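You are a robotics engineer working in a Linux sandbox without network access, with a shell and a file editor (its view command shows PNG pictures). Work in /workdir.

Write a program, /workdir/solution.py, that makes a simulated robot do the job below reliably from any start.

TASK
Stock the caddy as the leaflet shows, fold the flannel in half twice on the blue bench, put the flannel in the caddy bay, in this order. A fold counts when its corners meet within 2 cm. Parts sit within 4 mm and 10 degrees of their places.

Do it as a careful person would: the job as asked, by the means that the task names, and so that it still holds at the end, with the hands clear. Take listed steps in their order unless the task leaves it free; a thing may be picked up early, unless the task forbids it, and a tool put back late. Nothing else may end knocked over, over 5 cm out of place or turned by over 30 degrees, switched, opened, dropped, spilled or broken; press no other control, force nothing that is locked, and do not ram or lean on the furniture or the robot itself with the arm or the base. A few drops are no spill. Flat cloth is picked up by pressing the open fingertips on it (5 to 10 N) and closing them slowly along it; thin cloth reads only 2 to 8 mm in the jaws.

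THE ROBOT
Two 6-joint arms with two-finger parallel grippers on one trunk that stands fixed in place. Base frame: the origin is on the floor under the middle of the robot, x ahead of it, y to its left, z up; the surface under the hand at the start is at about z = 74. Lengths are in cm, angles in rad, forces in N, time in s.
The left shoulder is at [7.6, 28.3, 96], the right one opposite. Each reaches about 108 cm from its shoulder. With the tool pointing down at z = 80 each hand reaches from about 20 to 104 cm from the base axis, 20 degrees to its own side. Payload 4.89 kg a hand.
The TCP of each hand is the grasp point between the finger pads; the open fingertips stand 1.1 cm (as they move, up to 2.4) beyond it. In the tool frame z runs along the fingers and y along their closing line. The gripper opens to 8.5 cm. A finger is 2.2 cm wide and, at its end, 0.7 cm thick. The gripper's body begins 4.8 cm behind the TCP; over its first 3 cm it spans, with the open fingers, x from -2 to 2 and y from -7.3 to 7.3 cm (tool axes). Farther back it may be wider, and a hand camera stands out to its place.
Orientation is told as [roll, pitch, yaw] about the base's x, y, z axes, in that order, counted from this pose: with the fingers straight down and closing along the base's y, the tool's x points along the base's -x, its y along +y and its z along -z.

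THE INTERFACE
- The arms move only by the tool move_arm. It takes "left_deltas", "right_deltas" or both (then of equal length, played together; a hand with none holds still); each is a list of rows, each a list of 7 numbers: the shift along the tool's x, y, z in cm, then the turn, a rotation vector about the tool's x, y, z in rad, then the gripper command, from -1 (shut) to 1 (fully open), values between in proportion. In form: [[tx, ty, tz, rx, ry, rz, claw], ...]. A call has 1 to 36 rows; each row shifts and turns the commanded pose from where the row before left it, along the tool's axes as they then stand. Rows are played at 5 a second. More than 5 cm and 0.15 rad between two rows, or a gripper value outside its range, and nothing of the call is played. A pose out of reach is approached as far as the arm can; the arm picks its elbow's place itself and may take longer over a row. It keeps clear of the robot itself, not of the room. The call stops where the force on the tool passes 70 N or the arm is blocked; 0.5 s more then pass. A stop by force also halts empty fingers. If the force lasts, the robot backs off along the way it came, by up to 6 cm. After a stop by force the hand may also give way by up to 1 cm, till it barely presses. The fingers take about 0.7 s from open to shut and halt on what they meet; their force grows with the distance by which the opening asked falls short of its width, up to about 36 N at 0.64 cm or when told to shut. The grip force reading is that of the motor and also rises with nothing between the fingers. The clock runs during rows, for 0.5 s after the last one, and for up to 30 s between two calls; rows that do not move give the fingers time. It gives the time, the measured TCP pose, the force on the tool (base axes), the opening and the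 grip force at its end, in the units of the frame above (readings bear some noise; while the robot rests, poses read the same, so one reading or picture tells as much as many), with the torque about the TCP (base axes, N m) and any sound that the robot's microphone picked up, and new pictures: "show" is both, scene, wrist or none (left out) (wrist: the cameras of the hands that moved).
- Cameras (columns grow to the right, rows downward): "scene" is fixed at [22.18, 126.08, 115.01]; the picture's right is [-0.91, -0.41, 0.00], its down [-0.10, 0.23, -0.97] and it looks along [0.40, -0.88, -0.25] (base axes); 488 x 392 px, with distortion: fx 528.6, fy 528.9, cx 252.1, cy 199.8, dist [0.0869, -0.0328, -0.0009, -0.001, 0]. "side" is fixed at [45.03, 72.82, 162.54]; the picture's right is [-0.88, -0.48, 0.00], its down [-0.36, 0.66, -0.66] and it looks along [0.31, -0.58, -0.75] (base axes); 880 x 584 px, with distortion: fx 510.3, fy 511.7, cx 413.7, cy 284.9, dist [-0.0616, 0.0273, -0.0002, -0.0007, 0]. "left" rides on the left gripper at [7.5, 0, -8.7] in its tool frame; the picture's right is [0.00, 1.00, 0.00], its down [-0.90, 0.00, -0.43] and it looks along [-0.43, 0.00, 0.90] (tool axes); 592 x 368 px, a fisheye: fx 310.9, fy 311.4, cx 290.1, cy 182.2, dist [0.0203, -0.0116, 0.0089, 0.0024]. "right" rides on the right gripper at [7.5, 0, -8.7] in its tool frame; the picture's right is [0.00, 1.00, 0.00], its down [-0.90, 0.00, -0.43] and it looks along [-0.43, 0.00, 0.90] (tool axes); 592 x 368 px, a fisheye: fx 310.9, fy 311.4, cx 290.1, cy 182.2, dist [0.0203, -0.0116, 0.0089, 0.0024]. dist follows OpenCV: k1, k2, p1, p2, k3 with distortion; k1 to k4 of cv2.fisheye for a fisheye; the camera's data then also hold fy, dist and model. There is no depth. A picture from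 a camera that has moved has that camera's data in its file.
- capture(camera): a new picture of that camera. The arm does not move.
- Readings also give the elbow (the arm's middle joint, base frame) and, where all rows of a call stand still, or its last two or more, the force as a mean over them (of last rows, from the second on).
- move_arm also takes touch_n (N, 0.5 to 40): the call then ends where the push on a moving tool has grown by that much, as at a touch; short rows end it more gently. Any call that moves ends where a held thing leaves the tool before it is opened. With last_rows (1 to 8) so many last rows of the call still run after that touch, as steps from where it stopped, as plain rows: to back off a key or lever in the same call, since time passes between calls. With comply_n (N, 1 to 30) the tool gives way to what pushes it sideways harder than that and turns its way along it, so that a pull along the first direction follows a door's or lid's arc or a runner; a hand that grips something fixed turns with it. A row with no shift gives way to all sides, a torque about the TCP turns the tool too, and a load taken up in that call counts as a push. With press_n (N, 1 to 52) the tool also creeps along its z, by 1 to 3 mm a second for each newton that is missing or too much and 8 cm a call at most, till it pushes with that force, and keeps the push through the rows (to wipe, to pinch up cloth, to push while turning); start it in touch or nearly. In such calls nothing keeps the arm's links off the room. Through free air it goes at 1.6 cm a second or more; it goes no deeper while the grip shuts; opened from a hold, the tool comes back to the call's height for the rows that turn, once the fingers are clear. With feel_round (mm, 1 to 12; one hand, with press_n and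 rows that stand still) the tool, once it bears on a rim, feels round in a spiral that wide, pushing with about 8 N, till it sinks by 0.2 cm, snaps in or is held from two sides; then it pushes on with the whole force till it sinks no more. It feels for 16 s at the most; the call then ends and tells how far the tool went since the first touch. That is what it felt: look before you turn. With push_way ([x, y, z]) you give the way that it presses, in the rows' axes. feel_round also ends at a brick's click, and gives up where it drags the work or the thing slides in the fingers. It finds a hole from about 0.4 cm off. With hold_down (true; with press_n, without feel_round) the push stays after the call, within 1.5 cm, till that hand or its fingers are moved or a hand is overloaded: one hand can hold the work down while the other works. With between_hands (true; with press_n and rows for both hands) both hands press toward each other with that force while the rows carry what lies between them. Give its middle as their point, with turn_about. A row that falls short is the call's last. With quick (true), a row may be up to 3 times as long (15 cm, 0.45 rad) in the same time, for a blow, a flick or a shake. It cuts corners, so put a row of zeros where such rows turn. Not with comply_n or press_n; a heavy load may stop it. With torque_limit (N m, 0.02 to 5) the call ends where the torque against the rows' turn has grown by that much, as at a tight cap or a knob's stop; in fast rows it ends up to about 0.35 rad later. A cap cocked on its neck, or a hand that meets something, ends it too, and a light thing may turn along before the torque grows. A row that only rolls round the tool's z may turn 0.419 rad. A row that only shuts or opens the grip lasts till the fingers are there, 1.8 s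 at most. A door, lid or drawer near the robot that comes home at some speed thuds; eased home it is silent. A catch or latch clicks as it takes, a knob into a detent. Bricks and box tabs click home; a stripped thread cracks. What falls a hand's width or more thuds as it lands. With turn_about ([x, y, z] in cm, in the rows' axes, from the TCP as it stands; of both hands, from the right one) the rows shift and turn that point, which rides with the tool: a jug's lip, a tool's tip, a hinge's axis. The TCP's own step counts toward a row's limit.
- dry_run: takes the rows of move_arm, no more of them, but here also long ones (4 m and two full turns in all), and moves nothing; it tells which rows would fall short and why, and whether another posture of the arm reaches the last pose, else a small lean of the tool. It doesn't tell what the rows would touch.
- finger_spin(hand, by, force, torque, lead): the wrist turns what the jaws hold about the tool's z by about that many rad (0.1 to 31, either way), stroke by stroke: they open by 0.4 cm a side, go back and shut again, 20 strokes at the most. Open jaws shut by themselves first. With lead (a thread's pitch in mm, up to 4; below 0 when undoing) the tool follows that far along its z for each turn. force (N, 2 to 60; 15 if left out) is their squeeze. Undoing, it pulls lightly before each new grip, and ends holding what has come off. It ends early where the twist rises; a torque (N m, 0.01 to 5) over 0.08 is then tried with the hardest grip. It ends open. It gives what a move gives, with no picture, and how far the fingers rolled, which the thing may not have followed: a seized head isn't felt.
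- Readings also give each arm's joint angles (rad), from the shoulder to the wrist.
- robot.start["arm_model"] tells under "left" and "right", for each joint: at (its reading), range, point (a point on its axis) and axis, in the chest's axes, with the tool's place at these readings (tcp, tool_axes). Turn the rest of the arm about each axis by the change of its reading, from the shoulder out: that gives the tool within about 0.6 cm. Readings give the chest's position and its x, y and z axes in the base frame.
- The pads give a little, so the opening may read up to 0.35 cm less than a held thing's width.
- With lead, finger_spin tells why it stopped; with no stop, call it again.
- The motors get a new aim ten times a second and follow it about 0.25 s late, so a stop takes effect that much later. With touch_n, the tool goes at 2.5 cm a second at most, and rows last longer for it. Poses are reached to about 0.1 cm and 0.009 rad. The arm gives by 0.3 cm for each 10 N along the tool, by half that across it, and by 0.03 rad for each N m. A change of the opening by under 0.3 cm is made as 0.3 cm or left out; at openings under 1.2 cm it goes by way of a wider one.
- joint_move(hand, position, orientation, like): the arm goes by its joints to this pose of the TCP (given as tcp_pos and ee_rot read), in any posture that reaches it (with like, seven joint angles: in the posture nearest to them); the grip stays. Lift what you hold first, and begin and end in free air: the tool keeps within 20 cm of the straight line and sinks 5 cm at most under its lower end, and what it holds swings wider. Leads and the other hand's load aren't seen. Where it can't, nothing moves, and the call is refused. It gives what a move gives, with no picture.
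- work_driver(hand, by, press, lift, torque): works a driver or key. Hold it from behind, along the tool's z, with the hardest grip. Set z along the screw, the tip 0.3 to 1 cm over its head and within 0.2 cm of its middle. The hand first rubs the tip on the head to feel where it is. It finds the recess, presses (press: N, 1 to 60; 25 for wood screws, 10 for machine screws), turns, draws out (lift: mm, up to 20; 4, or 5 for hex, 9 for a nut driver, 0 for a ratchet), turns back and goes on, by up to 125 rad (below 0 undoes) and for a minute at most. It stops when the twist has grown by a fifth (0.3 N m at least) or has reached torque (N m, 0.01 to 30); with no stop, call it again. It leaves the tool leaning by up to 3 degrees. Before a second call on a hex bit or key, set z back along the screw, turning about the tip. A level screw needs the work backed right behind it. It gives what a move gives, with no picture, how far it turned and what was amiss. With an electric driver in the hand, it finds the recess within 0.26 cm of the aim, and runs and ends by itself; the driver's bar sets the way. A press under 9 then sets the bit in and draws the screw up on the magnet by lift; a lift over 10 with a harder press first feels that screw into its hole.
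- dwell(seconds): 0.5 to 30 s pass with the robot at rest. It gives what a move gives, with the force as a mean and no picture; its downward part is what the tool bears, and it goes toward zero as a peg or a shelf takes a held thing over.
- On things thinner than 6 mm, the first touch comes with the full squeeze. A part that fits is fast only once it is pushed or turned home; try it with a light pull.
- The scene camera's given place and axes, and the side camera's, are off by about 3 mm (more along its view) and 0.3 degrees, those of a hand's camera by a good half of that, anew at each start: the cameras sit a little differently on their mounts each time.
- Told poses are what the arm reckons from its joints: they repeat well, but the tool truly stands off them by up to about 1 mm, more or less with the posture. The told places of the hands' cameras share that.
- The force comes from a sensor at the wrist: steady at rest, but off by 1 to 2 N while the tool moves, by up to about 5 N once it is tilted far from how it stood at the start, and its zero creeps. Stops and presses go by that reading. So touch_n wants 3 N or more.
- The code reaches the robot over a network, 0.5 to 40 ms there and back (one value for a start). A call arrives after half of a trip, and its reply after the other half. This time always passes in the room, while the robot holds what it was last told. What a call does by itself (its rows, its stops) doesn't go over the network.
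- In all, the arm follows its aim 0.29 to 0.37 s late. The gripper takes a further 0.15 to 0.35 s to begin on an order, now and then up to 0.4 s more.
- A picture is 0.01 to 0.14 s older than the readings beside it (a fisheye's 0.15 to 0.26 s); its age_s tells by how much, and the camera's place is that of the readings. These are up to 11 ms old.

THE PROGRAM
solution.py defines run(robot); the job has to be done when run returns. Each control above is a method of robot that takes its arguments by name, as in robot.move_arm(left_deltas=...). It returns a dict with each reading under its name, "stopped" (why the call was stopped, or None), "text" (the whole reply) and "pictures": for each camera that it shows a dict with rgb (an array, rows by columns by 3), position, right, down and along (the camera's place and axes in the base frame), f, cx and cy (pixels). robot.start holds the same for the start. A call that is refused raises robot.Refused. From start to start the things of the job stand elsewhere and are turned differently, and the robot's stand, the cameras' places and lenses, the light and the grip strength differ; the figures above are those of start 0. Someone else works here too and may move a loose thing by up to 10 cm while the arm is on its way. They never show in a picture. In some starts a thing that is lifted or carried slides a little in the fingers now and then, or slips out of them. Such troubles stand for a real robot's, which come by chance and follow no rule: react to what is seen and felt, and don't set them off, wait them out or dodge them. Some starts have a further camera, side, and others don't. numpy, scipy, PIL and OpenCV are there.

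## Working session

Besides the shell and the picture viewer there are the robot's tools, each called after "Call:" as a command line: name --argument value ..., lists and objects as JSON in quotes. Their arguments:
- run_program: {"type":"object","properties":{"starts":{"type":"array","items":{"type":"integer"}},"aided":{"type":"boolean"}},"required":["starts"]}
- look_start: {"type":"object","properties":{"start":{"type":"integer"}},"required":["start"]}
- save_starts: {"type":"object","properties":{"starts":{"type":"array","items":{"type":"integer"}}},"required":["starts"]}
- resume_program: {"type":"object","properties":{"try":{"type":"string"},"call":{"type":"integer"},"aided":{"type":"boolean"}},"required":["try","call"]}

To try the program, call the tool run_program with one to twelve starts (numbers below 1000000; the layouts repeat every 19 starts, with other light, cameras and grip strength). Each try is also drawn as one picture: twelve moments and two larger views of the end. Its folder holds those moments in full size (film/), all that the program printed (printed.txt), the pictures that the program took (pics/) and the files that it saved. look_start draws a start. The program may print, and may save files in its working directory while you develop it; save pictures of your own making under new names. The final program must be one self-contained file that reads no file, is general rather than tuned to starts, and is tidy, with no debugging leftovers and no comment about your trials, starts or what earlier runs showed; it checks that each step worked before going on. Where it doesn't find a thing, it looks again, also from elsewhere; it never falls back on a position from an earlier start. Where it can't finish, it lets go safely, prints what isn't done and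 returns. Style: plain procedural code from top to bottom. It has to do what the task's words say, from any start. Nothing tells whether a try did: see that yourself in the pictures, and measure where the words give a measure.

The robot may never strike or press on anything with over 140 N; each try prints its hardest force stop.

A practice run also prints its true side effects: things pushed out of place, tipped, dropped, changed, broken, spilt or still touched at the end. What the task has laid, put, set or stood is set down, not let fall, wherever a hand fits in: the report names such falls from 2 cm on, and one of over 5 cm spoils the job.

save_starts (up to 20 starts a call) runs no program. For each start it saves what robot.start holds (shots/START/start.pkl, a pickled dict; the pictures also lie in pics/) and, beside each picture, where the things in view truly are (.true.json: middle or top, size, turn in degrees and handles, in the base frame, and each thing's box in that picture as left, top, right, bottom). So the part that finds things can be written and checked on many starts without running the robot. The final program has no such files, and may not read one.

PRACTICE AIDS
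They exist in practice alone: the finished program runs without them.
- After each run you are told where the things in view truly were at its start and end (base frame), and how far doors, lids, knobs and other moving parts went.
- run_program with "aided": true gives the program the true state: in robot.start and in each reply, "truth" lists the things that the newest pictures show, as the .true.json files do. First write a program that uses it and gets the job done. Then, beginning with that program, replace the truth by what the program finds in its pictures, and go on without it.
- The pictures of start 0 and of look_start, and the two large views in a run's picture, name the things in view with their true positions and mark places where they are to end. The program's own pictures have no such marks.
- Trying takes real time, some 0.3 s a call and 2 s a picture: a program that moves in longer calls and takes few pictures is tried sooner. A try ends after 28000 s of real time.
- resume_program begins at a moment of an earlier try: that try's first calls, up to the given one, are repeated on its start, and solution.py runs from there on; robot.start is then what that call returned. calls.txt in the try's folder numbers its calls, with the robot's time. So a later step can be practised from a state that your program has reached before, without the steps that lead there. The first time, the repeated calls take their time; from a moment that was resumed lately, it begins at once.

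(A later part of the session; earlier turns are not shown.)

```bash
cd /workdir && cat src/h_fold.py
```

```text
# ---------------------------------------------------------------- the flannel as a rectangle

# A box is (x, y, angle, length along that angle, width). Its corners go by two signs: far or near, left or right.
CORNERS = np.array([[-1, 1], [-1, -1], [1, 1], [1, -1]])
# The corners of the four layers, from the bottom up, by their signs along the ways of the two folds.
LAYERS = np.array([[1, 1], [-1, 1], [-1, -1], [1, -1]])
# How blunt a corner is when it is worth sweeping, and, layer by layer, when it is tucked under too far to fold with.
ROUGH, TUCKED = 0.75, np.array([1.0, 1.25, 1.25, 1.0])
# How far a tip that curls up seems to reach beyond its place, at the least.
CURLED = 0.3
OVERHANG, CORNER_OVERHANG = 2.8, 3.8
SIZES = ([(SHORT_SIDE, LONG_SIDE)], [(SHORT_SIDE / 2, LONG_SIDE), (LONG_SIDE / 2, SHORT_SIDE)], [(SHORT_SIDE / 2, LONG_SIDE / 2)])


def turned(box):
    """The same rectangle as seen from each of its sides, the one that faces the robot first."""
    boxes = [np.r_[box[:2], wrap(box[2] + quarter * math.pi / 2), np.roll(box[3:], quarter)] for quarter in range(4)]
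    return sorted(boxes, key=lambda box: abs(box[2]))


def facing(box, way):
    """The same rectangle with its length along this way."""
    return max(turned(box), key=lambda box: heading(box[2]) @ way)


def corner_of(box, signs):
    return box[:2] + (box[3:] / 2 * signs) @ frame(box[2])


def real_corner(points, box, signs):
    """Where this corner of the box is by the outline round it, and by how much the outline falls short of that place."""
    depths = box[3:] / 2 - (points - box[:2]) @ frame(box[2]).T * signs
    beside = (depths < 2.0) & (np.abs(depths[:, ::-1] - 5.5) < 2.5)
    apex = np.array([np.median(depth[near]) if near.any() else 0.0 for depth, near in zip(depths.T, beside.T)])
    short = (depths - apex).sum(1) / math.sqrt(2)
    if short.min() < 0.1:
        apex = depths[short < short.min() + 0.08].mean(0) - 0.1
    return corner_of(box, signs) - (apex * signs) @ frame(box[2]), short.min()


def neat_box(points, folds, slack):
    """The rectangle that the outline makes, if it is that of the sheet after so many neat folds; else None.

    A side that overhangs the bench droops, so it is reckoned from the far side and the length seen before.
    """
    middle, sizes, degrees = cv2.minAreaRect(points.astype(np.float32))
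    fit = least_squares(lambda box: (np.abs((points - box[:2]) @ frame(box[2]).T) - box[3:] / 2).max(1),
                        [*middle, math.radians(degrees), *sizes], loss="cauchy", f_scale=0.3)
    box = turned(fit.x)[0]
    droops = all(overhang(corner_of(box, signs)) > -0.5 for signs in CORNERS[:2])
    ragged = np.percentile(np.abs(fit.fun), 90)
    log("BOX", folds, box, "ragged %.2f" % ragged, np.array([real_corner(points, box, signs)[1] for signs in CORNERS]), droops)  #DEV
    for length, width in (size for pair in SIZES[folds] for size in (pair, pair[::-1])):
        excess = box[3:] - (length, width)
        if ragged < 1.5 and excess.max() < slack and excess[0] > -1.8 - 2.5 * droops and excess[1] > -1.8:
            if droops and length > 20.0:
                length = np.clip(state.get("length", length), length, length + 0.8 * folds)
                return np.r_[box[:2] + (box[3] - length) / 2 * heading(box[2]), box[2], length, box[4]]
            return box
    return None


def corner_toward(points, box, way):
    """The corner of the box that lies this way from its middle, as (place, way inward, how blunt)."""
    signs = np.sign(frame(box[2]) @ way)
    xy, blunt = real_corner(points, box, signs)
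    return xy, -unit(signs) @ frame(box[2]), blunt


def far_curls(box):
    """Looks at the far corners from low down, where a tip that curls up seems to reach beyond its place. Gives how far, left and right."""
    way = heading(box[2])
    camera = at_height(box[:2] + (box[3] / 2 - 20.0) * way, BENCH_Z + 12.0)
    park("right")
    move("left", *camera_pose(camera, box[2], 0.6 * way), 0.0, step=4.8, rest=2)
    points, curls = flannel_outline([look("left")])[0], []
    move("left", place_of("left") + 10.0 * UP)
    for corner in (corner_of(box, signs) for signs in CORNERS[2:]):
        beyond, aside = frame(bearing(corner - camera[:2])) @ (points - corner).T
        curls.append(beyond[np.abs(aside) < 1.5].max(initial=-3.0))
    log("CURLS", np.array(curls)); ft("curls")  #DEV
    return curls


def plan_folds(points, box):
    """The ways of the two folds, the first from the near side, and by how much the corners fall short of being fit for them.

    One far corner ends on top and turned over: it lies snug if it curls up now, but stands up if it curls under.
    """
    options = []
    for ways, curl in zip((frame(box[2]) * [[1], [-1]], frame(box[2])), far_curls(box)):
        blunts = np.array([corner_toward(points, box, signs @ ways)[2] for signs in LAYERS])
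        excess = max((blunts - TUCKED).max(), 0.3 * (curl < CURLED))
        options.append((np.maximum(blunts - 0.35, 0.0) ** 2 @ (4.0, 1.0, 1.3, 3.0) + 5.0 * (excess > 0) - min(curl, 1.5), ways, excess))
        log("PLAN", round(options[-1][0], 2), blunts, ways.ravel(), round(curl, 2), round(excess, 2))  #DEV
    return min(options, key=lambda option: option[0])[1:]


def corner_shift(points, real, seen, seen_real, corner):
    """How far the outline round this corner has moved, from the first points to those seen now."""
    part = real & (np.linalg.norm(points - corner, axis=1) < 8.0)
    normals, shift = inward_ways(points)[part], np.zeros(2)
    alike = normals @ inward_ways(seen)[seen_real].T > 0.9
    for slack in (3.0, 1.5, 0.8):
        gaps = np.linalg.norm(points[part, None] + shift - seen[seen_real], axis=-1) + 99 * ~alike
        found = gaps.min(1, initial=99) < slack
        if found.sum() < 30:
            raise Trouble("the flannel is not where it was")
        moves = (seen[seen_real][gaps.argmin(1)] - points[part])[found]
        shift = least_squares(lambda shift: np.r_[((moves - shift) * normals[found]).sum(1), shift], shift, loss="soft_l1", f_scale=0.15).x
    log("shift", corner, shift, found.sum(), len(found))  #DEV
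    return shift


# ---------------------------------------------------------------- smoothing the flannel's corners

def sweep_corner(xy, inward, blunt):
    """Sweeps the shut fingertips just over the cloth and out over this corner, so that a tip which is turned up lies out again."""
    hand = "left" if xy[1] > 0 else "right"
    run = (2.0 * max(blunt, 1.3) + 3.0) * inward
    start = xy + run - 0.8 * inward
    farther = max(start, start - run, key=lambda place: np.linalg.norm(place - shoulder(hand)[:2]))
    position, axes = tip_poses({hand: (farther, 0.0, wrap(bearing(inward) + math.pi / 2, math.pi), 0.0)}, slack=0)[hand]
    position = position + at_height(start - farther, 0.0)
    park(OTHER[hand])
    come_over({hand: (position, axes)}, 0.0, 3.0)
    move(hand, position - 0.6 * UP, axes, step=0.4, touch_n=3.0)
    log("IRON", hand, xy, round(blunt, 1), round(place_of(hand)[2] - position[2], 2))  #DEV
    position[2] = place_of(hand)[2] + 0.3
    travel({hand: [(position, axes), (position - at_height(run, 0.0),)]}, step=0.6)
    ft("ironing", True)  #DEV
    withdraw(hand)
    ft("ironed", True)  #DEV


# ---------------------------------------------------------------- sliding the flannel to the bench's edge

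def room_of(box, places):
    """How clear of things this rectangle is at each (x, y, angle), and how far inside the bench's edges."""
    shape = strip(AHEAD, (-box[3] / 2, box[3] / 2), (box[4] / 2,) * 2) @ [1, 1j]
    points = (places[..., :2] @ [1, 1j])[..., None] + np.exp(1j * places[..., 2:]) * shape
    points = np.stack([points.real, points.imag], -1)
    return map_value(state["room"], points, 9.0).min(-1), map_value(state["inside"], points, -9.0).min(-1)


def berth(box, slant, beyond):
    """The (x, y, angle), clear of things, at which the rectangle stands at a slant to the bench's near edge and so far beyond it.

    With no overhang it stands far enough in to turn without a corner catching on that edge.
    """
    point, angle = state["front"]
    depth = box[3:] / 2 @ np.abs(heading(slant)) - beyond if beyond else np.linalg.norm(box[3:]) / 2 + 2.0
    places = np.array([[*point + np.array([depth, aside]) @ frame(angle), angle + slant] for aside in np.arange(-20.0, 20.0, 0.5)])
    detour = 0.05 * np.abs(places[:, 1] - box[1]) + 0.1 * np.maximum(np.abs(places[:, 1]) - 3.0, 0.0)
    return places[np.argmax(np.minimum(room_of(box, places)[0], 4.0) - detour)]


def plan_slide(box, goal, presses, yaw):
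    """The cheapest way to slide the rectangle, turn it and slide it on to its goal, with the hands at these places of it.

    The hands end at this yaw. Gives the cost and the hands' poses on the way; None for these if it would run into something.
    """
    turn = np.array([0.0, 0.0, wrap(goal[2] - box[2])])
    vias = [box[:2], *goal[:2] + box_points(np.arange(0.0, 17.0, 1.0), np.arange(-10.0, 15.0, 2.0), (0,))[:, :2]]
    routes = np.array([[box[:3], [*via, box[2]], [*via, box[2]] + turn, [*goal[:2], box[2]] + turn] for via in vias])
    room, inside = room_of(box, np.linspace(routes[:, :-1], routes[:, 1:], 7, axis=2).reshape(len(vias), -1, 3))
    costs = (0.06 * np.linalg.norm(np.diff(routes[..., :2], axis=1), axis=2).sum(1) - np.minimum(room, 2.0).mean(1)
             - np.minimum(room.min(1), 2.0) - np.minimum(inside.min(1) + CORNER_OVERHANG, 0.0)
             - 2.0 * abs(turn[2]) * np.minimum(inside[:, 7:14].min(1) - 1.5, 0.0))
    clear = room.min(1) > np.minimum(room[:, 0], 0.7) - 0.5
    options = [(math.inf, None)]
    for index in np.argsort(costs + 99 * ~clear)[:min(12, clear.sum())]:
        legs = [np.linspace(start, end, 1 + math.ceil(np.linalg.norm((end - start) * [1, 1, 20]) / 4))[1:]
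                for start, end in zip(routes[index], routes[index][1:])]
        try:
            stages = [tip_poses({hand: (place[:2] + offset @ frame(place[2]), 0.0, place[2] - box[2] - turn[2] + yaw, 0.0)
                                 for hand, offset in presses.items()}, slack=0) for place in np.vstack([box[:3], *legs])]
        except Trouble:
            continue
        lean = max(np.linalg.norm(yaw_and_lean(pose[1])[1]) for stage in stages for pose in stage.values())
        options.append((costs[index] + 3.0 * lean + 0.3 * abs(yaw - turn[2]), stages))
    return min(options, key=lambda option: option[0])


def slide(options, width):
    """Presses the fingertips on the flannel and slides it by the best of these (box, goal, presses, yaw). Gives its turn, or None."""
    (cost, stages), box, goal = min(((plan_slide(*option), *option[:2]) for option in options), key=lambda plan: plan[0][0])
    log("slide", round(cost, 2), box, goal)  #DEV
    if stages is None:
        return None
    hands = list(stages[0])
    if len(hands) == 1:
        park(OTHER[hands[0]])
    come_over(stages[0], width, 3.0)
    for hand, (position, axes) in stages[0].items():
        move(hand, position - (0.5 + TIP - tip_length(width)) * UP, axes, step=0.4, touch_n=3.0)
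    ft("pressed", True)  #DEV
    sunk = {hand: (place_of(hand) - stages[0][hand][0])[2] * UP for hand in hands}
    travel({hand: [(None,)] + [(stage[hand][0] + sunk[hand], stage[hand][1]) for stage in stages[1:]] for hand in hands}, step=1.5, press_n=5.0)
    ft("slid", True)  #DEV
    withdraw(*hands)
    state["flannel"] = goal[:2]
    return wrap(goal[2] - box[2])


def berth_side(box, folds):
    """Turns the sheet or the halved sheet square to the bench's near edge; once it is so, slides it until its near side overhangs."""
    turn = wrap(state["front"][1] - box[2])
    goal = berth(box, 0.0, OVERHANG * (abs(turn) < 0.35))
    if overhang(box[:2]) < -box[3] / 2:
        state["length"] = box[3]
    if folds == 1:
        return slide([(box, goal, {hand: sign * SIDE[hand] * (box[3] / 2 - 6.5) * AHEAD for hand in HANDS}, yaw)
                      for sign in (1, -1) for yaw in (math.pi / 4, -math.pi / 4)], 0.0)
    if abs(turn) < 0.35:
        lead = np.sign((goal - box[:3])[:2] @ heading(box[2])) * (box[3] / 2 - 7.0)
        return slide([(box, goal, {hand: np.array([lead, SIDE[hand] * (box[4] / 2 - 6.5)]) for hand in HANDS}, 0.0)], 0.0)
    return slide([(box, goal, {hand: 10.5 * SIDE[hand] * across(heading(-box[2] - turn / 2)) for hand in HANDS}, turn / 2)], 0.0)


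def berth_corner(box):
    """Turns the folded flannel's near left corner to the bench's near edge; once it is so, slides it until that corner overhangs."""
    turn = wrap(state["front"][1] + math.pi / 4 - box[2])
    goal = berth(box, math.pi / 4, CORNER_OVERHANG * (abs(turn) < 0.5))
    return slide([(box, goal, {"right": (box[3:] / 2 - 7.0) * [-1, 1]}, yaw) for yaw in (math.pi / 2, -math.pi / 2)], OPEN)


# ---------------------------------------------------------------- folding the flannel

PITCH = 0.75
# The length that the bend of a fold takes up.
LOOP = 1.0


def slanted(hand, xy, height, angle, pitch, splay):
    """The pose whose fingertips are there and close in the upright plane along `angle`: pitched that way, and swung inward by `splay`."""
    way = heading(angle)
    axes = tool_axes(0.0, pitch * way) @ DOWN @ tool_axes(angle - SIDE[hand] * math.pi / 2, -SIDE[hand] * splay * across(way))
    return at_height(xy, BENCH_Z + height) - TIP * axes[:, 2], axes


def steer(stages, angle, splay, **options):
    """Takes the fingertips through stages of ({hand: xy}, height, pitch, opening). Tells whether nothing stopped them."""
    return travel({hand: [(*slanted(hand, spots[hand], height, angle, pitch, splay), width) for spots, height, pitch, width in stages]
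                   for hand in stages[0][0]}, **options)


def moved(spots, shift):
    return {hand: xy + shift for hand, xy in spots.items()}


def apart(spots):
    """These places of the hands, drawn apart far enough for the hands to turn."""
    return {hand: xy + 6.0 * (len(spots) - 1) * SIDE[hand] * LEFT for hand, xy in spots.items()}


def edge_spot(xy, angle):
    """Where the line from xy along this angle is just short of the bench's near edge."""
    return xy + (overhang(xy) - 0.3) / math.cos(angle - state["front"][1]) * heading(angle)


def scooping(spots, angle, back, height, width):
    """The stage that has the lower fingertips so far back from these spots and so high."""
    shift = width / 2 * heading(PITCH) + (TIP - tip_length(width)) * heading(PITCH - math.pi / 2)
    return moved(spots, (shift[0] - back) * heading(angle)), height + shift[1], PITCH, width


def take_by_faces(spots, angle, splay):
    """Brings one finger of each hand up under the overhanging flannel and shuts the other on it from above."""
    first, *rest = scooping(spots, angle, 5.0, 10.0, OPEN)
    if not (steer([(apart(first), *rest)], angle, splay, step=4.5)
            and steer([scooping(spots, angle, 4.5, -3.8, OPEN)], angle, splay, step=3.0, rest=1)):
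        raise Trouble("an arm was stopped on its way to the flannel")
    steps = [(0.0, -3.8, OPEN)] * 2 + [(0.1, -2.4, OPEN), (0.4, -0.8, OPEN)] + [(0.4, -0.6, width) for width in np.arange(7.8, 2.5, -0.5)]
    steps += [(0.3, -0.2, 2.2), (0.2, 0.1, 1.6), (0.1, 0.4, 1.2), (0.0, 0.7, 0.0)]
    steer([scooping(spots, angle, *step) for step in steps], angle, splay, step=1.2, rest=5)
    [look(h) for h in spots]; rel("gripped", spots)  #DEV
    if not all(holds(hand) for hand in spots):
        back_off(spots, angle, splay)
        raise Trouble("the fingers did not catch the flannel")


def back_off(spots, angle, splay):
    """Lets go of the flannel where it was taken by its faces."""
    steer([(spots, 0.9, PITCH, None)], angle, splay, step=1.5)
    steer([scooping(spots, angle, 0.7, -1.0, 3.5)] * 4 + [scooping(spots, angle, 6.0, -1.0, 3.5), scooping(spots, angle, 6.0, 10.0, 3.5)],
          angle, splay, step=1.5)


def smooth_down(spots, height, angle, pitch, splay, stroke, width):
    """Opens the fingers to this width, and with one of them strokes the end that they held over, in an arc that ends at this shift."""
    way, level = unit(stroke), math.copysign(0.12, stroke @ heading(angle))
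    level = max(pitch, level, key=lambda pitch: pitch / level)
    steer([(spots, height, pitch, 1.2)] * 3 + [(moved(spots, (width / 2 - 0.6) * way), height + 0.9, pitch, width)] * 3, angle, splay, step=1.0)
    rel("opened", spots)  #DEV
    steer([(moved(spots, width / 2 * way + share * stroke), height + rise, level, None) for share, rise in ((0.35, 0.9), (0.7, 0.4), (1.0, -0.2))],
          angle, splay, step=0.6)
    rel("stroked", spots)  #DEV
    withdraw(*spots)


def flip_stages(starts, ends, pitch, *sweeps):
    """Stages on the arc from the starts over to the ends, by the angle swept."""
    radius = max(np.linalg.norm(ends[hand] - starts[hand]) for hand in HANDS) / 2
    return [({hand: ends[hand] + (1 + math.cos(sweep)) / 2 * (starts[hand] - ends[hand]) for hand in HANDS},
             np.interp(sweep, (0, 2), (0.9, 1.5)) + 0.6 * radius * math.sin(sweep), np.interp(sweep, (0.3, 2.8), (PITCH, pitch)), None)
            for sweep in sweeps]


def plan_flip(points, box, free):
    """Where the fingertips take the box's near side, where they lay it so that its corners meet the far ones, and how deep they bite.

    The hands in `free` are on sides that end in the sheet's own corners; they keep off these, and the fold goes by them.
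    """
    axes = frame(box[2])
    corners = {(end, hand): axes @ (real_corner(points, box, np.array([end, SIDE[hand]]))[0] - box[:2]) for end in (-1, 1) for hand in HANDS}
    aside = np.mean([corners[1, hand][1] - corners[-1, hand][1] for hand in free])
    spots, ends, bites = {}, {}, []
    for hand in HANDS:
        near = np.array([-box[3] / 2, corners[-1, hand][1] - SIDE[hand] * (3.6 if hand in free else 2.2)])
        spots[hand] = edge_spot(box[:2] + near @ axes, box[2])
        bites.append((spots[hand] - box[:2]) @ axes[0] - near[0])
        far = corners[1, hand if hand in free else free[0]][0]
        ends[hand] = box[:2] + np.array([far - bites[-1] - LOOP, near[1] + aside]) @ axes
    log("bites", np.array(bites), "spots", *spots.values(), "ends", *ends.values(), "aside %.2f" % aside)  #DEV
    return spots, ends, max(bites)


def flip(points, box, free):
    """Takes the overhanging side by its faces and lays it over onto the far side.

    Where the far side is hard to reach, the hands first draw the flannel nearer. Pictures from the top of the arc, before and after
    the grip, tell how far the grip dragged the flannel: by that much the far side is nearer, and the bite is deeper too.
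    """
    spots, ends, bite = plan_flip(points, box, free)
    angle, inward = box[2], heading(box[2])
    splay = 0.25 if box[4] < 20.0 else 0.05
    options = [(pitch + 2.0 * max(pitch - 0.1, 0.0) + 0.07 * draw, draw, pitch)
               for draw in range(0, int(box[3] / 2 - 5)) for pitch in np.arange(-0.3, 0.6, 0.1)
               if min(spare_reach(hand, *slanted(hand, ends[hand] + (bite + 1.0 - draw) * inward, 1.5, angle, pitch, splay)) for hand in HANDS) > 1.0]
    if not options:
        raise Trouble("the flannel's far side is out of reach")
    _, draw, pitch = min(options)
    log("flip draw", draw, "pitch", round(pitch, 2))  #DEV
    (tops, height, top_pitch, _), = flip_stages(spots, ends, pitch, 1.9)
    steer([(apart(tops), height + 5.0, top_pitch, 0.0), (tops, height, top_pitch, 0.0)], angle, splay, step=4.5, rest=2)
    before = [(*flannel_outline([look(hand)]), corner_of(box, [1, SIDE[hand]])) for hand in HANDS]
    if max(np.linalg.norm(corner_shift(points, True, *sight)) for sight in before) > 1.3:
        raise Trouble("the flannel is not where it was")
    take_by_faces(spots, angle, splay)
    starts, ends = moved(spots, -draw * inward), moved(ends, -draw * inward)
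    state["flannel"] = box[:2] + (box[3] / 4 - draw) * inward
    try:
        if not steer(flip_stages(starts, ends, pitch, 0.0, 0.4, 0.8, 1.2, 1.6, 1.9), angle, splay, step=1.5, rest=2) or not all(map(holds, HANDS)):
            raise Trouble("the flannel slipped out of the fingers")
        rel("top", HANDS)  #DEV
        shifts = np.array([corner_shift(outline - draw * inward, real, *flannel_outline([look(hand)]), corner - draw * inward)
                           for hand, (outline, real, corner) in zip(HANDS, before)]) @ frame(angle).T
        if np.abs(shifts).max() > 2.5:
            raise Trouble("the flannel is not where it was")
        ends = {hand: ends[hand] + np.array([2.0 * shift[0], shifts[:, 1].mean()]) @ frame(angle) for hand, shift in zip(HANDS, shifts)}
        bite -= shifts[:, 0].mean()
        if not steer(flip_stages(starts, ends, pitch, 2.2, 2.5, 2.8, math.pi), angle, splay, step=1.2, rest=2) or not all(map(holds, HANDS)):
            raise Trouble("the flannel slipped out of the fingers")
    except Trouble:
        swept = math.acos(np.clip(1 - 2 * (tip_of("left")[:2] - starts["left"]) @ inward / ((ends["left"] - starts["left"]) @ inward), -1, 1))
        steer(flip_stages(starts, ends, pitch, *np.linspace(swept, 0.0, 6)), angle, splay, step=1.5)
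        back_off(starts, angle, splay)
        raise
    [look(h) for h in HANDS]; rel("down", HANDS)  #DEV
    smooth_down(ends, 1.5, angle, pitch, splay, (bite + 0.2) * inward, 3.4)


# ---------------------------------------------------------------- putting the flannel away

BAY_SIZE = np.array([21.0, 21.4])
BAY_FLOOR = 0.5


def check_caddy():
    """Looks whether the caddy still stands where it did, and follows it if not."""
    caddy = spot_caddy([view_from_above("right", state["caddy"][:2] + 10.0 * AHEAD, 26.0, 0.0)])
    log("CADDY", caddy, state["caddy"])  #DEV
    if caddy is not None and 2.0 < np.linalg.norm((caddy - state["caddy"])[:2]) < 12.0 and abs(wrap(caddy[2] - state["caddy"][2])) < 0.5:
        state["caddy"] = caddy


def put_in_bay(points, box):
    """Takes all layers by their overhanging open corner, hangs the folded flannel and lays it square in the middle of the bay."""
    park("left")
    check_caddy()
    angle = box[2] - math.pi / 4
    tip = points[points @ heading(angle) < (points @ heading(angle)).min() + 0.3].mean(0)
    spots = {"right": edge_spot(tip, angle)}
    bite, reach = np.linalg.norm(spots["right"] - tip), np.linalg.norm(spots["right"] - box[:2])
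    free = reach + np.linalg.norm(box[3:]) / 2
    take_by_faces(spots, angle, 0.0)
    new_angle = state["caddy"][2] + wrap(-state["caddy"][2], math.pi / 2) - math.pi / 4
    way, hold = heading(new_angle), {"right": (0.0, math.pi / 2)}
    end = from_caddy(state["caddy"], BAY_MIDDLE)[:2] - (reach - 0.9) * way
    log("bay", end, "bite %.1f free %.1f" % (bite, free))  #DEV
    swing(hold, [(spots["right"] + run * free * heading(angle), height * free, angle, tilt)
                 for run, height, tilt in ((0.1, 0.3, PITCH), (0.4, 0.8, 0.5), (0.7, 1.3, 0.3))], step=1.8)
    rel("raised", spots)  #DEV
    swing(hold, [(end + free * way, free + 6.0, new_angle, 0.3)], rest=4)
    rel("hung", spots)  #DEV
    swing(hold, [(end + run * free * way, BAY_FLOOR + 1.5 + height * free, new_angle, tilt)
                 for run, height, tilt in ((1.0, 0.92, 0.3), (0.55, 0.6, 0.4), (0.2, 0.25, 0.45), (0.0, 0.0, 0.45))], step=1.2)
    look("right"); rel("laid", spots)  #DEV
    smooth_down({"right": end}, BAY_FLOOR + 1.5, new_angle, 0.45, 0.0, -(bite - 0.5) * way, 2.0)


def flannel_on_caddy():
    """Looks down into the caddy. Gives the flannel's points in and over it, from the bay's middle and in the caddy's axes."""
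    middle = from_caddy(state["caddy"], BAY_MIDDLE)[:2]
    view = view_from_above("right", middle + 3.0 * AHEAD, 22.0, 0.0)
    orange = to_map(view, coloured(view, "flannel") & (view["red"] > 0.63) & (view["blue"] < -0.8), BENCH_Z + 1.2) > 0.5
    cloth = largest(cv2.morphologyEx(orange.astype(np.uint8), cv2.MORPH_OPEN, disc(6)) > 0)
    return (MAP_XY[cloth & caddy_map(2.0)] - middle) @ frame(state["caddy"][2]).T


def press_in_bay(spot, width):
    """The pose that has the right hand's fingertips on the bay's floor at this place; the hand comes to 4 cm above it."""
    poses = tip_poses({"right": (from_caddy(state["caddy"], BAY_MIDDLE + spot)[:2], BAY_FLOOR, 0.0, 0.0)}, slack=0)
    come_over(poses, width, 4.0)
    return poses


def centre_in_bay():
    """Checks that the folded flannel lies in the bay, and slides it to the middle where it is near a wall."""
    for _ in range(4):
        cloth = flannel_on_caddy()
        log("INBAY", len(cloth) * CELL ** 2, cloth.min(0, initial=99), cloth.max(0, initial=-99)); ft("inbay")  #DEV
        if not 0.75 < len(cloth) * CELL ** 2 / (SHORT_SIDE * LONG_SIDE / 4) < 1.3:
            break
        offset = (cloth.min(0) + cloth.max(0)) / 2
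        if (np.abs(cloth) < BAY_SIZE / 2).all() and np.linalg.norm(offset) < 2.0:
            return
        (position, axes), = press_in_bay(offset, 6.0).values()
        move("right", position - UP, axes, step=0.4, touch_n=3.0)
        travel({"right": [(None,), (place_of("right") - at_height(offset @ frame(state["caddy"][2]), 0.0),)]}, step=0.6, press_n=5.0)
        withdraw("right")
    raise Trouble("the flannel does not lie folded in the bay")


def fetch_back():
    """If the flannel has come down in the bay, pinches it up and lays it on the bench again."""
    cloth = flannel_on_caddy()
    within = cloth[(np.abs(cloth) < BAY_SIZE / 2 - [3.0, 5.5]).all(1)]
    log("FETCH", len(cloth), len(within))  #DEV
    if len(within) * CELL ** 2 > 10.0:
        if pinch(press_in_bay(within[np.linalg.norm(within - cloth.mean(0), axis=1).argmin()], 5.0), 5.0, 7.0):
            raise Trouble("the fingers did not catch the flannel")
        carry({"right": [(tip_of("right")[:2], 28.0, 0.0, 0.0)]})
        state["inward", "right"] = math.pi / 2
        draw_out("right")
        release("right")
```

```bash
cd /workdir && cat src/d_stock.py
```

```text
# ---------------------------------------------------------------- looking round

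def survey():
    """Pictures of the whole bench from both hands. Keeps the maps of its top and of its bare part."""
    views = []
    for x, y, z in ((56.0, 27.0, 126.0), (72.0, 21.0, 120.0)):
        travel({hand: route(hand, *camera_pose([x, y * SIDE[hand], z]), BENCH_Z + 16, OPEN) for hand in HANDS}, step=4.8, rest=1)
        views += [look(hand) for hand in HANDS]
    state["bare"] = bare_bench(views)
    state["top"] = filled_hull(largest(state["bare"]))
    if state["top"].sum() * CELL ** 2 < 2000:
        raise Trouble("the blue bench is not in sight")
    return views


def view_from_above(hand, xy, distance, yaw=None):
    """A picture with the fingers pointing at this place on the bench from that far."""
    away = outward(hand, xy)
    for lean in (0.0, 0.15, 0.3, 0.45, 0.6, 0.75):
        axes = tool_axes(bearing(away) if yaw is None else yaw, lean * away)
        position = at_height(xy, BENCH_Z) - distance * axes[:, 2]
        if spare_reach(hand, position, axes) > 1:
            travel({hand: route(hand, position, axes, min(position[2], BENCH_Z + 16), OPEN)}, step=4.8, rest=1)
            return look(hand)
    raise Trouble("a place on the bench is out of reach")


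def hand_for(xy, swap):
    """The right hand where it reaches well, since it serves the caddy; with `swap` the other one, if it reaches."""
    spare = {hand: spare_reach(hand, at_height(xy, BENCH_Z + 14), tool_axes()) for hand in HANDS}
    hand = "right" if spare["right"] > min(2.0, spare["left"]) and xy[1] < 25.0 else "left"
    return OTHER[hand] if swap and spare[OTHER[hand]] > 0 and SIDE[hand] * xy[1] < 30.0 else hand


def measure_caddy(views, empty):
    """Finds the caddy by its empty pockets. While all are empty, they also calibrate the right camera."""
    caddy = spot_caddy(views)
    if caddy is None:
        raise Trouble("the caddy is not in sight")
    park("left")
    close = []
    for turn, height in ((-1.3, 9.0), (0.0, 19.0), (0.0, 9.0), (1.55, 9.0)):
        yaw = wrap(caddy[2] + turn)
        position = from_caddy(caddy, (-11.5, 0.0)) + at_height(2.5 * heading(yaw), height)
        if spare_reach("right", position, tool_axes(yaw)) > 0:
            travel({"right": route("right", position, tool_axes(yaw), position[2], OPEN)}, step=4.8, rest=3)
            close.append(look("right"))
    if not close:
        raise Trouble("the caddy is out of reach")
    caddy = fit_caddy(close, caddy, empty, spans=(1.0, 0.6))[0]
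    caddy, mount, agreeing = fit_caddy(close, caddy, empty, calibrate=len(empty) == len(POCKETS))
    log("caddy", caddy, mount * [1, 1, 1, 57, 57, 57], agreeing, state["T"].get("caddy bay"))  #DEV
    if agreeing < 0.25 * len(rim_points(empty)[0]):
        raise Trouble("the caddy's pockets are not clear in the pictures")
    state["caddy"], state["mount"]["right"] = caddy, mount
    note_things(state["bare"])


def caddy_map(margin):
    return (np.abs((MAP_XY - state["caddy"][:2]) @ frame(state["caddy"][2]).T) < CADDY_SIZE / 2 + margin).all(-1)


def block_map():
    if "block" not in state:
        return np.zeros(MAP_XY.shape[:2], bool)
    return (np.abs((MAP_XY - state["block"]["middle"][:2]) @ frame(state["block"]["yaw"]).T) < (4.9, 2.4)).all(-1)


def part_on_bench(view, name):
    """The part as this picture shows it on the bench, or None. Neither the block nor a drawing on the leaflet may pass for it."""
    allowed = (state["inside"] > -2.0) & ~caddy_map(-1.0) & (state["room"] > -3.0)
    return spot_part(view, name, allowed if name == "block" else allowed & ~block_map())


def spot_parts(views, names):
    """Notes where the pictures show these parts on the bench."""
    for name in names:
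        found = [part for part in (part_on_bench(view, name) for view in views) if part]
        state["spotted"][name] = [part["middle"][:2] for part in sorted(found, key=lambda part: -part["match"])]
        log("spotted", name, [(p["middle"], round(p["match"], 2)) for p in found])  #DEV


def find_part(name, swap=False):
    """Looks closely at the part where it was last seen, else seeks it anew. Gives the hand, the part and the picture."""
    for _ in range(3):
        for _ in range(8):
            if not state["spotted"][name]:
                break
            xy = state["spotted"][name].pop(0)
            hand = "left" if name == "block" else hand_for(xy, swap)
            park(OTHER[hand])
            view = view_from_above(hand, xy, 16.0)
            part = part_on_bench(view, name)
            log("close", name, part and (part["middle"], round(part["match"], 2), part["rest"][2]))  #DEV
            if part and part["match"] > 0.4:
                state["spotted"][name] = [part["middle"][:2]]
                if np.linalg.norm(part["middle"][:2] - xy) < 3:
                    return hand, part, view
        spot_parts(survey(), [name])
        note_things(state["bare"])
    raise Trouble(f"the {name} is not in sight")


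# ---------------------------------------------------------------- handling the parts

# How far below the top the fingertips take an upright part, and the widths that the jaws meet along its x, y and z.
GRIPS = {"jar": (2.0, (4.4, 4.4, None)), "brush": (1.1, (None, 2.4, 3.8)), "eraser": (1.2, (4.8, 2.0, None)),
         "white dauber": (2.0, (2.4, 2.4, None)), "red dauber": (2.0, (2.4, 2.4, None)), "block": (1.4, (None, 4.5, None))}
CARRY = 8.0
TALLEST = 6.5
POCKET_DEPTH = 1.85


def clearance(view, part, points):
    """The least room round these points, from what the picture shows besides the part and the bench."""
    key = ("room", part["name"])
    if key not in view:
        pixels = np.stack(np.mgrid[:view["rgb"].shape[0], :view["rgb"].shape[1]][::-1], -1)
        beyond = map_value(depth_inside(state["top"]), on_level(view, pixels, BENCH_Z)) < 0.7
        free = view["bench"] | beyond | ~view["seen"] | hull_mask(view, clouds_of(part["name"], part["middle"], part["axes"]), 5)
        free = cv2.morphologyEx(free.astype(np.uint8), cv2.MORPH_CLOSE, disc(2)) > 0
        view[key] = ndimage.distance_transform_edt(free) - ndimage.distance_transform_edt(~free)
    room = sample(view[key], project(view, points), 50.0)
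    return (room * np.linalg.norm(points - view["position"], axis=1) / view["focal"][0]).min()


def turns_to_go(name, axes):
    """How many quarter turns in the jaws it takes to stand the part upright."""
    rise = abs(axes[2, 2]) if name == "eraser" else axes[2, 2]
    return 0 if rise > 0.9 else 2 if rise < -0.9 or (name == "brush" and abs(axes[2, 1]) > 0.9) else 1


def upright_grips(hand, part):
    """Ways to take an upright part from above: the tool's axes, the fingertips' place, the width, and how the part is to rest next."""
    depth, (lengthwise, crosswise, _) = GRIPS[part["name"]]
    tips = part["middle"] + UP * (half_height(part["name"], UPRIGHT) - depth)
    if part["name"] in ROUND:
        ways = [(yaw, crosswise, True) for yaw in np.radians(np.arange(-120, 121, 15))]
    else:
        ways = [(wrap(part["yaw"] + turn), crosswise, lengthwise is None) for turn in (0, math.pi)]
        ways += [(wrap(part["yaw"] + turn), lengthwise, True) for turn in (-math.pi / 2, math.pi / 2) if lengthwise]
    for yaw, width, fits in ways:
        along = heading(yaw) * np.sign(heading(yaw) @ outward(hand, tips))
        for lean, aside in itertools.product((0.0, 0.15, 0.3, 0.45), (0.0, -2.0, 2.0) if width < 3 and part["name"] not in ROUND else (0.0,)):
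            final = fits and hand == "right" and lean == aside == 0
            yield {"axes": tool_axes(yaw, lean * along), "tips": tips + at_height(aside * along, 0.0), "width": width,
                   "next": None if final else UPRIGHT, "merit": (1.2 if final else 0.5 * fits * (width < 3)) - 3 * lean - 0.3 * abs(aside)}


def lying_grips(hand, part):
    """Ways to take a fallen part: aslant, to give it a quarter turn toward upright, or from above, only to bring it into the open."""
    name, axes = part["name"], part["axes"]
    for index, width in enumerate(GRIPS[name][1]):
        for hinge in (axes[:, index], -axes[:, index]) if width and abs(axes[2, index]) < 0.05 else ():
            turned = spin(hinge * math.pi / 2) @ axes
            if turns_to_go(name, turned) >= turns_to_go(name, axes):
                continue
            top = np.cross(UP, hinge)
            if name in ROUND:
                point = part["middle"] + (axes[:, 2] if turned[2, 2] > 0.9 else UP) * (half_height(name, UPRIGHT) - 1.0)
            else:
                point = part["middle"] + UP * min(half_height(name, axes) - 1.1, 3.0) + top * min(half_height(name, turned) - 0.8, 3.0)
            ways = [(0.6, 1, True), (0.95, -1, True), *itertools.product((0.0, -0.2, 0.2, -0.4, 0.4), (1, -1), (False,))]
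            for slant, facing, turning in ways:
                tool = tool_axes(bearing(-facing * top), -slant * top[:2])
                depth = min(0.8, (point[2] - BENCH_Z - 0.25 - 1.1 * math.sin(abs(slant))) / math.cos(slant))
                crowding = overlap(arm_balls(hand, point - (2.2 - depth) * tool[:, 2], tool)[:-6], TALLEST) if turning else 0.0
                if depth > 0.2 * (name in ROUND):
                    yield {"axes": tool, "tips": point + depth * tool[:, 2], "width": width, "merit": 2.3 * turning - abs(slant) - 2 * crowding,
                           "next": (UPRIGHT if turned[2, 2] > 0.9 else turned) if turning else axes}


def choose_grip(hand, part, view):
    """The grip in reach that has the most merit and room for the fingers."""
    best = (-math.inf, None)
    for grip in (upright_grips if part["rest"] is UPRIGHT else lying_grips)(hand, part):
        axes, width = grip["axes"], grip["width"]
        position = grip["tips"] - axes[:, 2] * tip_length(width)
        if min(spare_reach(hand, position + UP * rise, axes) for rise in (0, CARRY)) < 0.3:
            continue
        for spare in (2.0, 1.2):
            half = (width + spare) / 2
            fingers = box_points((-1.1, 0, 1.1), (-half - 0.9, -half, half, half + 0.9), (2.3, 1.0))
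            room = min(clearance(view, part, position + fingers @ axes.T), 0.5)
            score = grip["merit"] + 3 * room + 0.2 * spare - 0.15 * abs(yaw_and_lean(axes)[0] - 0.2)
            if score > best[0]:
                best = (score, {**grip, "spare": spare})
    if best[1] is None:
        raise Trouble(f"the {part['name']} is out of reach")
    log("grip", round(best[0], 2), np.r_[yaw_and_lean(best[1]["axes"])], best[1]["tips"], best[1]["width"], best[1]["spare"], best[1]["next"] is None or best[1]["next"][2])  #DEV
    return best[1]


def pick_part(hand, part, grip, lift=CARRY):
    """Takes the part and lifts it. Gives how it sits in the hand."""
    name, axes, width, spare = part["name"], grip["axes"], grip["width"], grip["spare"]
    depth = part["middle"][2] + half_height(name, part["axes"]) - grip["tips"][2]
    above = grip["tips"] - axes[:, 2] * tip_length(width) + UP * (depth + 3.5)
    travel({hand: route(hand, above, axes, BENCH_Z + 14, OPEN)}, rest=2)
    seen = fit_resting(look(hand), name, part["rest"], part["middle"][:2], part["yaw"], rounds=3)
    log("pregrasp", name, seen["middle"], round(seen["yaw"], 3), round(seen["match"], 2), "first", part["middle"], round(part["yaw"], 3))  #DEV
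    if seen["match"] < 0.3 or np.linalg.norm(seen["middle"] - part["middle"]) > 1.0:
        raise Trouble(f"the {name} is not where it was")
    any_yaw = name in ROUND and abs(part["axes"][2, 2]) > 0.9
    turn = spin(UP * (0.0 if any_yaw else seen["yaw"] - part["yaw"]))
    axes = turn @ axes
    position = seen["middle"] + turn @ (grip["tips"] - part["middle"]) - axes[:, 2] * tip_length(width)
    move(hand, position + UP * (depth + 1.5), axes, width + spare, rest=1)
    if not move(hand, position, axes, step=0.5, touch_n=6.0):
        raise Trouble(f"the fingers met something beside the {name}")
    settle(hand, position, axes)
    play({hand: [(*state["pose"][hand], opened) for opened in (width + spare / 2, width + 0.1, width - 0.4, 0.0, 0.0)]})
    held = {"name": name, "width": opening(hand), "middle": axes.T @ (seen["middle"] - place_of(hand)) * [1, 0, 1],
            "axes": axes.T @ turn @ part["axes"]}
    if abs(opening(hand) - width + 0.1) > 0.5:
        move(hand, width=width + spare, rest=2)
        raise Trouble(f"the grip on the {name} failed")
    look(hand)  #DEV
    move(hand, position + UP * lift, step=2.5, rest=1)
    check_held(hand, held)
    log("held", held["width"], held["middle"])  #DEV
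    return held


def carrying_pose(held, foot, part_axes):
    """The tool's pose that rests the held part on the point `foot`, turned as given."""
    axes = part_axes @ held["axes"].T
    return foot + UP * half_height(held["name"], part_axes) - axes @ held["middle"], axes


def check_held(hand, held):
    if abs(opening(hand) - held["width"]) > 0.5:
        state["spotted"][held["name"]] = [place_of(hand)[:2]]
        raise Trouble(f"the {held['name']} slipped out of the fingers")


def let_go(hand, held, spare):
    position, axes = state["pose"][hand]
    play({hand: [(position, axes, held["width"] + share * spare) for share in (0.5, 1.0, 1.0)]})
    move(hand, position + UP * 4.0, step=1.2)


def free_spot():
    """A bare place on the bench that both hands reach."""
    room = np.minimum(np.minimum(state["room"], state["inside"]), 10.0)
    for places in state["spotted"].values():
        for xy in places[:2]:
            room = np.minimum(room, np.linalg.norm(MAP_XY - xy, axis=-1) - 1.5)
    far = np.max([np.linalg.norm(MAP_XY - shoulder(hand)[:2], axis=-1) for hand in HANDS], 0)
    score = room - 0.05 * far - 5 * np.maximum(far - 87, 0)
    return MAP_XY[np.unravel_index(score.argmax(), score.shape)]


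def set_down(hand, held, rest):
    """Rests the held part in the open, turned so that it is easy to take again."""
    name, xy, options = held["name"], free_spot(), []
    for yaw in np.radians(np.arange(0, 360, 15)):
        part_axes = spin(yaw * UP) @ rest
        position, axes = carrying_pose(held, at_height(xy, BENCH_Z), part_axes)
        if min(spare_reach(hand, position + UP * rise, axes) for rise in (0, CARRY)) > 0.5:
            part = {"name": name, "middle": at_height(xy, BENCH_Z + half_height(name, rest)), "axes": part_axes}
            merits = [grip["merit"] for grip in lying_grips("right", part) if spare_reach("right", grip["tips"], grip["axes"]) > 3.0]
            options.append((max(merits, default=0.0) - 2 * overlap(arm_balls(hand, position, axes)[:-6], TALLEST)
                            - 0.2 * abs(yaw_and_lean(axes)[0] - yaw_of(hand)) - 0.2 * abs(yaw_and_lean(axes)[0]), position, axes))
    if not options:
        raise Trouble(f"there is no place in reach for the {name}")
    _, position, axes = max(options, key=lambda option: option[0])
    state["spotted"][name] = [xy]
    height = max(position[2] + CARRY, place_of(hand)[2])
    travel({hand: [(at_height(place_of(hand), height),), (at_height(position, height), axes), (position + UP * 1.5,)]}, step=3.0, rest=1)
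    check_held(hand, held)
    look(hand)  #DEV
    move(hand, position - UP * 0.6, axes, step=0.25, touch_n=3.0)
    if np.linalg.norm(place_of(hand) - position) > 2.0:
        raise Trouble(f"the {name} did not get down to the bench")
    log("set down at", xy, place_of(hand) - position, np.r_[yaw_and_lean(axes)], round(_, 2))  #DEV
    let_go(hand, held, 2.0)


def insert(held, empty):
    """Sets the held part into its pocket, feeling round for it where it does not sink in at once."""
    name, caddy = held["name"], state["caddy"]
    askew = bearing((DOWN @ held["axes"])[:, 0])
    turn = math.pi / 2 * (name == "jar") if name in ROUND else wrap(math.pi / 2 - askew - 0.1, math.pi) + 0.1
    if name == "brush" and yaw_of("right") < caddy[2]:
        turn -= math.pi
    position, axes = carrying_pose(held, from_caddy(caddy, POCKETS[name][0]), spin((caddy[2] + turn + askew) * UP))
    watch = position + at_height(4.5 * heading(caddy[2] + turn), 5.5)
    travel({"right": [(at_height(watch, max(watch[2], place_of("right")[2])), axes), (watch,)]}, step=3.0, rest=3)
    check_held("right", held)
    view = look("right")
    view["seen"] &= ~hull_mask(view, clouds_of(name, place_of("right") + axes @ held["middle"], axes @ held["axes"]), 12)
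    caddy, _, agreeing = fit_caddy([view], caddy, empty)
    log("caddy again", caddy - state["caddy"], agreeing)  #DEV
    if agreeing < 15:
        state["caddy lost"] = True
        raise Trouble("the caddy is not where it was")
    foot = from_caddy(caddy, POCKETS[name][0])
    position, axes = carrying_pose(held, foot, spin((caddy[2] + turn + askew) * UP))
    travel({"right": [(position + UP * 5.5, axes), (position + UP * 1.2,)]}, step=2.0, rest=1)
    look("right")  #DEV
    offsets = [np.zeros(2)] + [radius * heading(caddy[2] + turn + sixth * math.pi / 3) for radius in (0.16, 0.32) for sixth in (0, 3, 1, -1, 2, -2)]
    start = 0.4
    for offset in offsets:
        aim = position + at_height(offset, 0.0)
        if not move("right", aim + UP * start, axes, step=0.4, touch_n=6.0):
            start = place_of("right")[2] - position[2] + 0.4
        settle("right", aim + UP * start, axes)
        check_held("right", held)
        move("right", aim - UP * 2.4, axes, step=0.2, touch_n=4.0)
        sunk = position[2] - place_of("right")[2]
        log("insert", name, offset, "sunk", round(sunk, 2))  #DEV
        check_held("right", held)
        if sunk > 0.85:
            let_go("right", held, 0.9)
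            return foot
        if sunk > 0.6:
            break
        start = max(start, 0.4 - sunk)
        move("right", aim + UP * start, step=0.5)
    raise Trouble(f"the {name} does not go into its pocket")


def press_home(name, foot):
    """Feels with the shut fingertips for the part's top, and presses it down where it stands proud."""
    top = foot + UP * (2 * half_height(name, UPRIGHT) - POCKET_DEPTH + tip_length(0.0))
    travel({"right": [(top + UP * 2.5, None, 0.0)]}, rest=3)
    for force in (4.0, 15.0):
        move("right", top - UP * 0.8, step=0.3, touch_n=force)
        proud = place_of("right")[2] - top[2]
        log("proud", name, round(proud, 2))  #DEV
        move("right", top + UP * 2.5, step=1.5)
        if proud < 0.2:
            break
    if abs(proud) > 0.3:
        raise Trouble(f"the {name} does not sit in its pocket")


def stock(name, empty):
    """Brings one part into its pocket, by way of the open bench where it has to be stood up or taken afresh."""
    failures = 0
    for _ in range(14):
        hand, held = "right", None
        try:
            if state.pop("caddy lost", False):
                measure_caddy(survey(), empty)
            hand, part, view = find_part(name, swap=failures % 2 == 1 and failures > 1)
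            grip = choose_grip(hand, part, view)
            held = pick_part(hand, part, grip)
            if grip["next"] is None:
                press_home(name, insert(held, empty))
                return
            set_down(hand, held, grip["next"])
            failures = 0
        except Trouble as trouble:
            log("TROUBLE", trouble); look(hand); state["robot"].capture(camera="scene"); state["calls"] += 1  #DEV
            failures += 1
            move(hand, at_height(place_of(hand), max(place_of(hand)[2], BENCH_Z + 14)), step=2.0)
            if held and state["asked"][hand] == 0 and abs(opening(hand) - held["width"]) < 0.5:
                set_down(hand, held, part["axes"])
            if failures > 5 or "sight" in str(trouble):
                raise
    raise Trouble(f"the {name} is not in the caddy")


def stock_caddy():
    views = survey()
    names = list(POCKETS)
    measure_caddy(views, names)
    state["spotted"] = {}
    spot_parts(views, ["block"])
    state["block"] = find_part("block")[1]
    spot_parts(views, names)
    for index, name in enumerate(names):
        stock(name, names[index:])
        del state["spotted"][name]


def shift_block(xy, yaw):
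    """Carries the daubers' block just clear of the bench to this place, and looks whether it stands there."""
    for _ in range(6):
        hand, block, view = find_part("block")
        state["block"], turn = block, wrap(yaw - block["yaw"], math.pi)
        log("BLOCK", block["middle"], round(block["yaw"], 2), "goal", xy, round(yaw, 2))  #DEV
        if np.linalg.norm(block["middle"][:2] - xy) < 1.0 and abs(turn) < 0.1:
            return
        try:
            held = pick_part(hand, block, choose_grip(hand, block, view), 0.6)
            position, axes = carrying_pose(held, at_height(xy, BENCH_Z), spin(turn * UP) @ block["axes"])
            move(hand, position + 0.6 * UP, axes, step=2.0, rest=1)
            check_held(hand, held)
            move(hand, position - 0.6 * UP, step=0.25, touch_n=3.0)
            let_go(hand, held, 2.0)
            state["spotted"]["block"] = [xy]
        except Trouble:
            log("TROUBLE block")  #DEV
            move(hand, width=OPEN, rest=3)
    raise Trouble("the block is not in its place")


def clear_block():
    """Makes room for the flannel: shifts the block to the left as far as the way is free."""
    survey()
    note_things(state["bare"])
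    places = state["block"]["middle"][:2] + np.arange(27.0)[:, None] * LEFT
    ahead = places + 10.0 * LEFT
    free = np.minimum(map_value(state["room"], ahead), map_value(state["inside"], ahead)) > 4.0
    shift_block(places[max(np.cumprod(free).sum() - 1, 0)] + 4.0 * free[0] * LEFT, state["block"]["yaw"])
```

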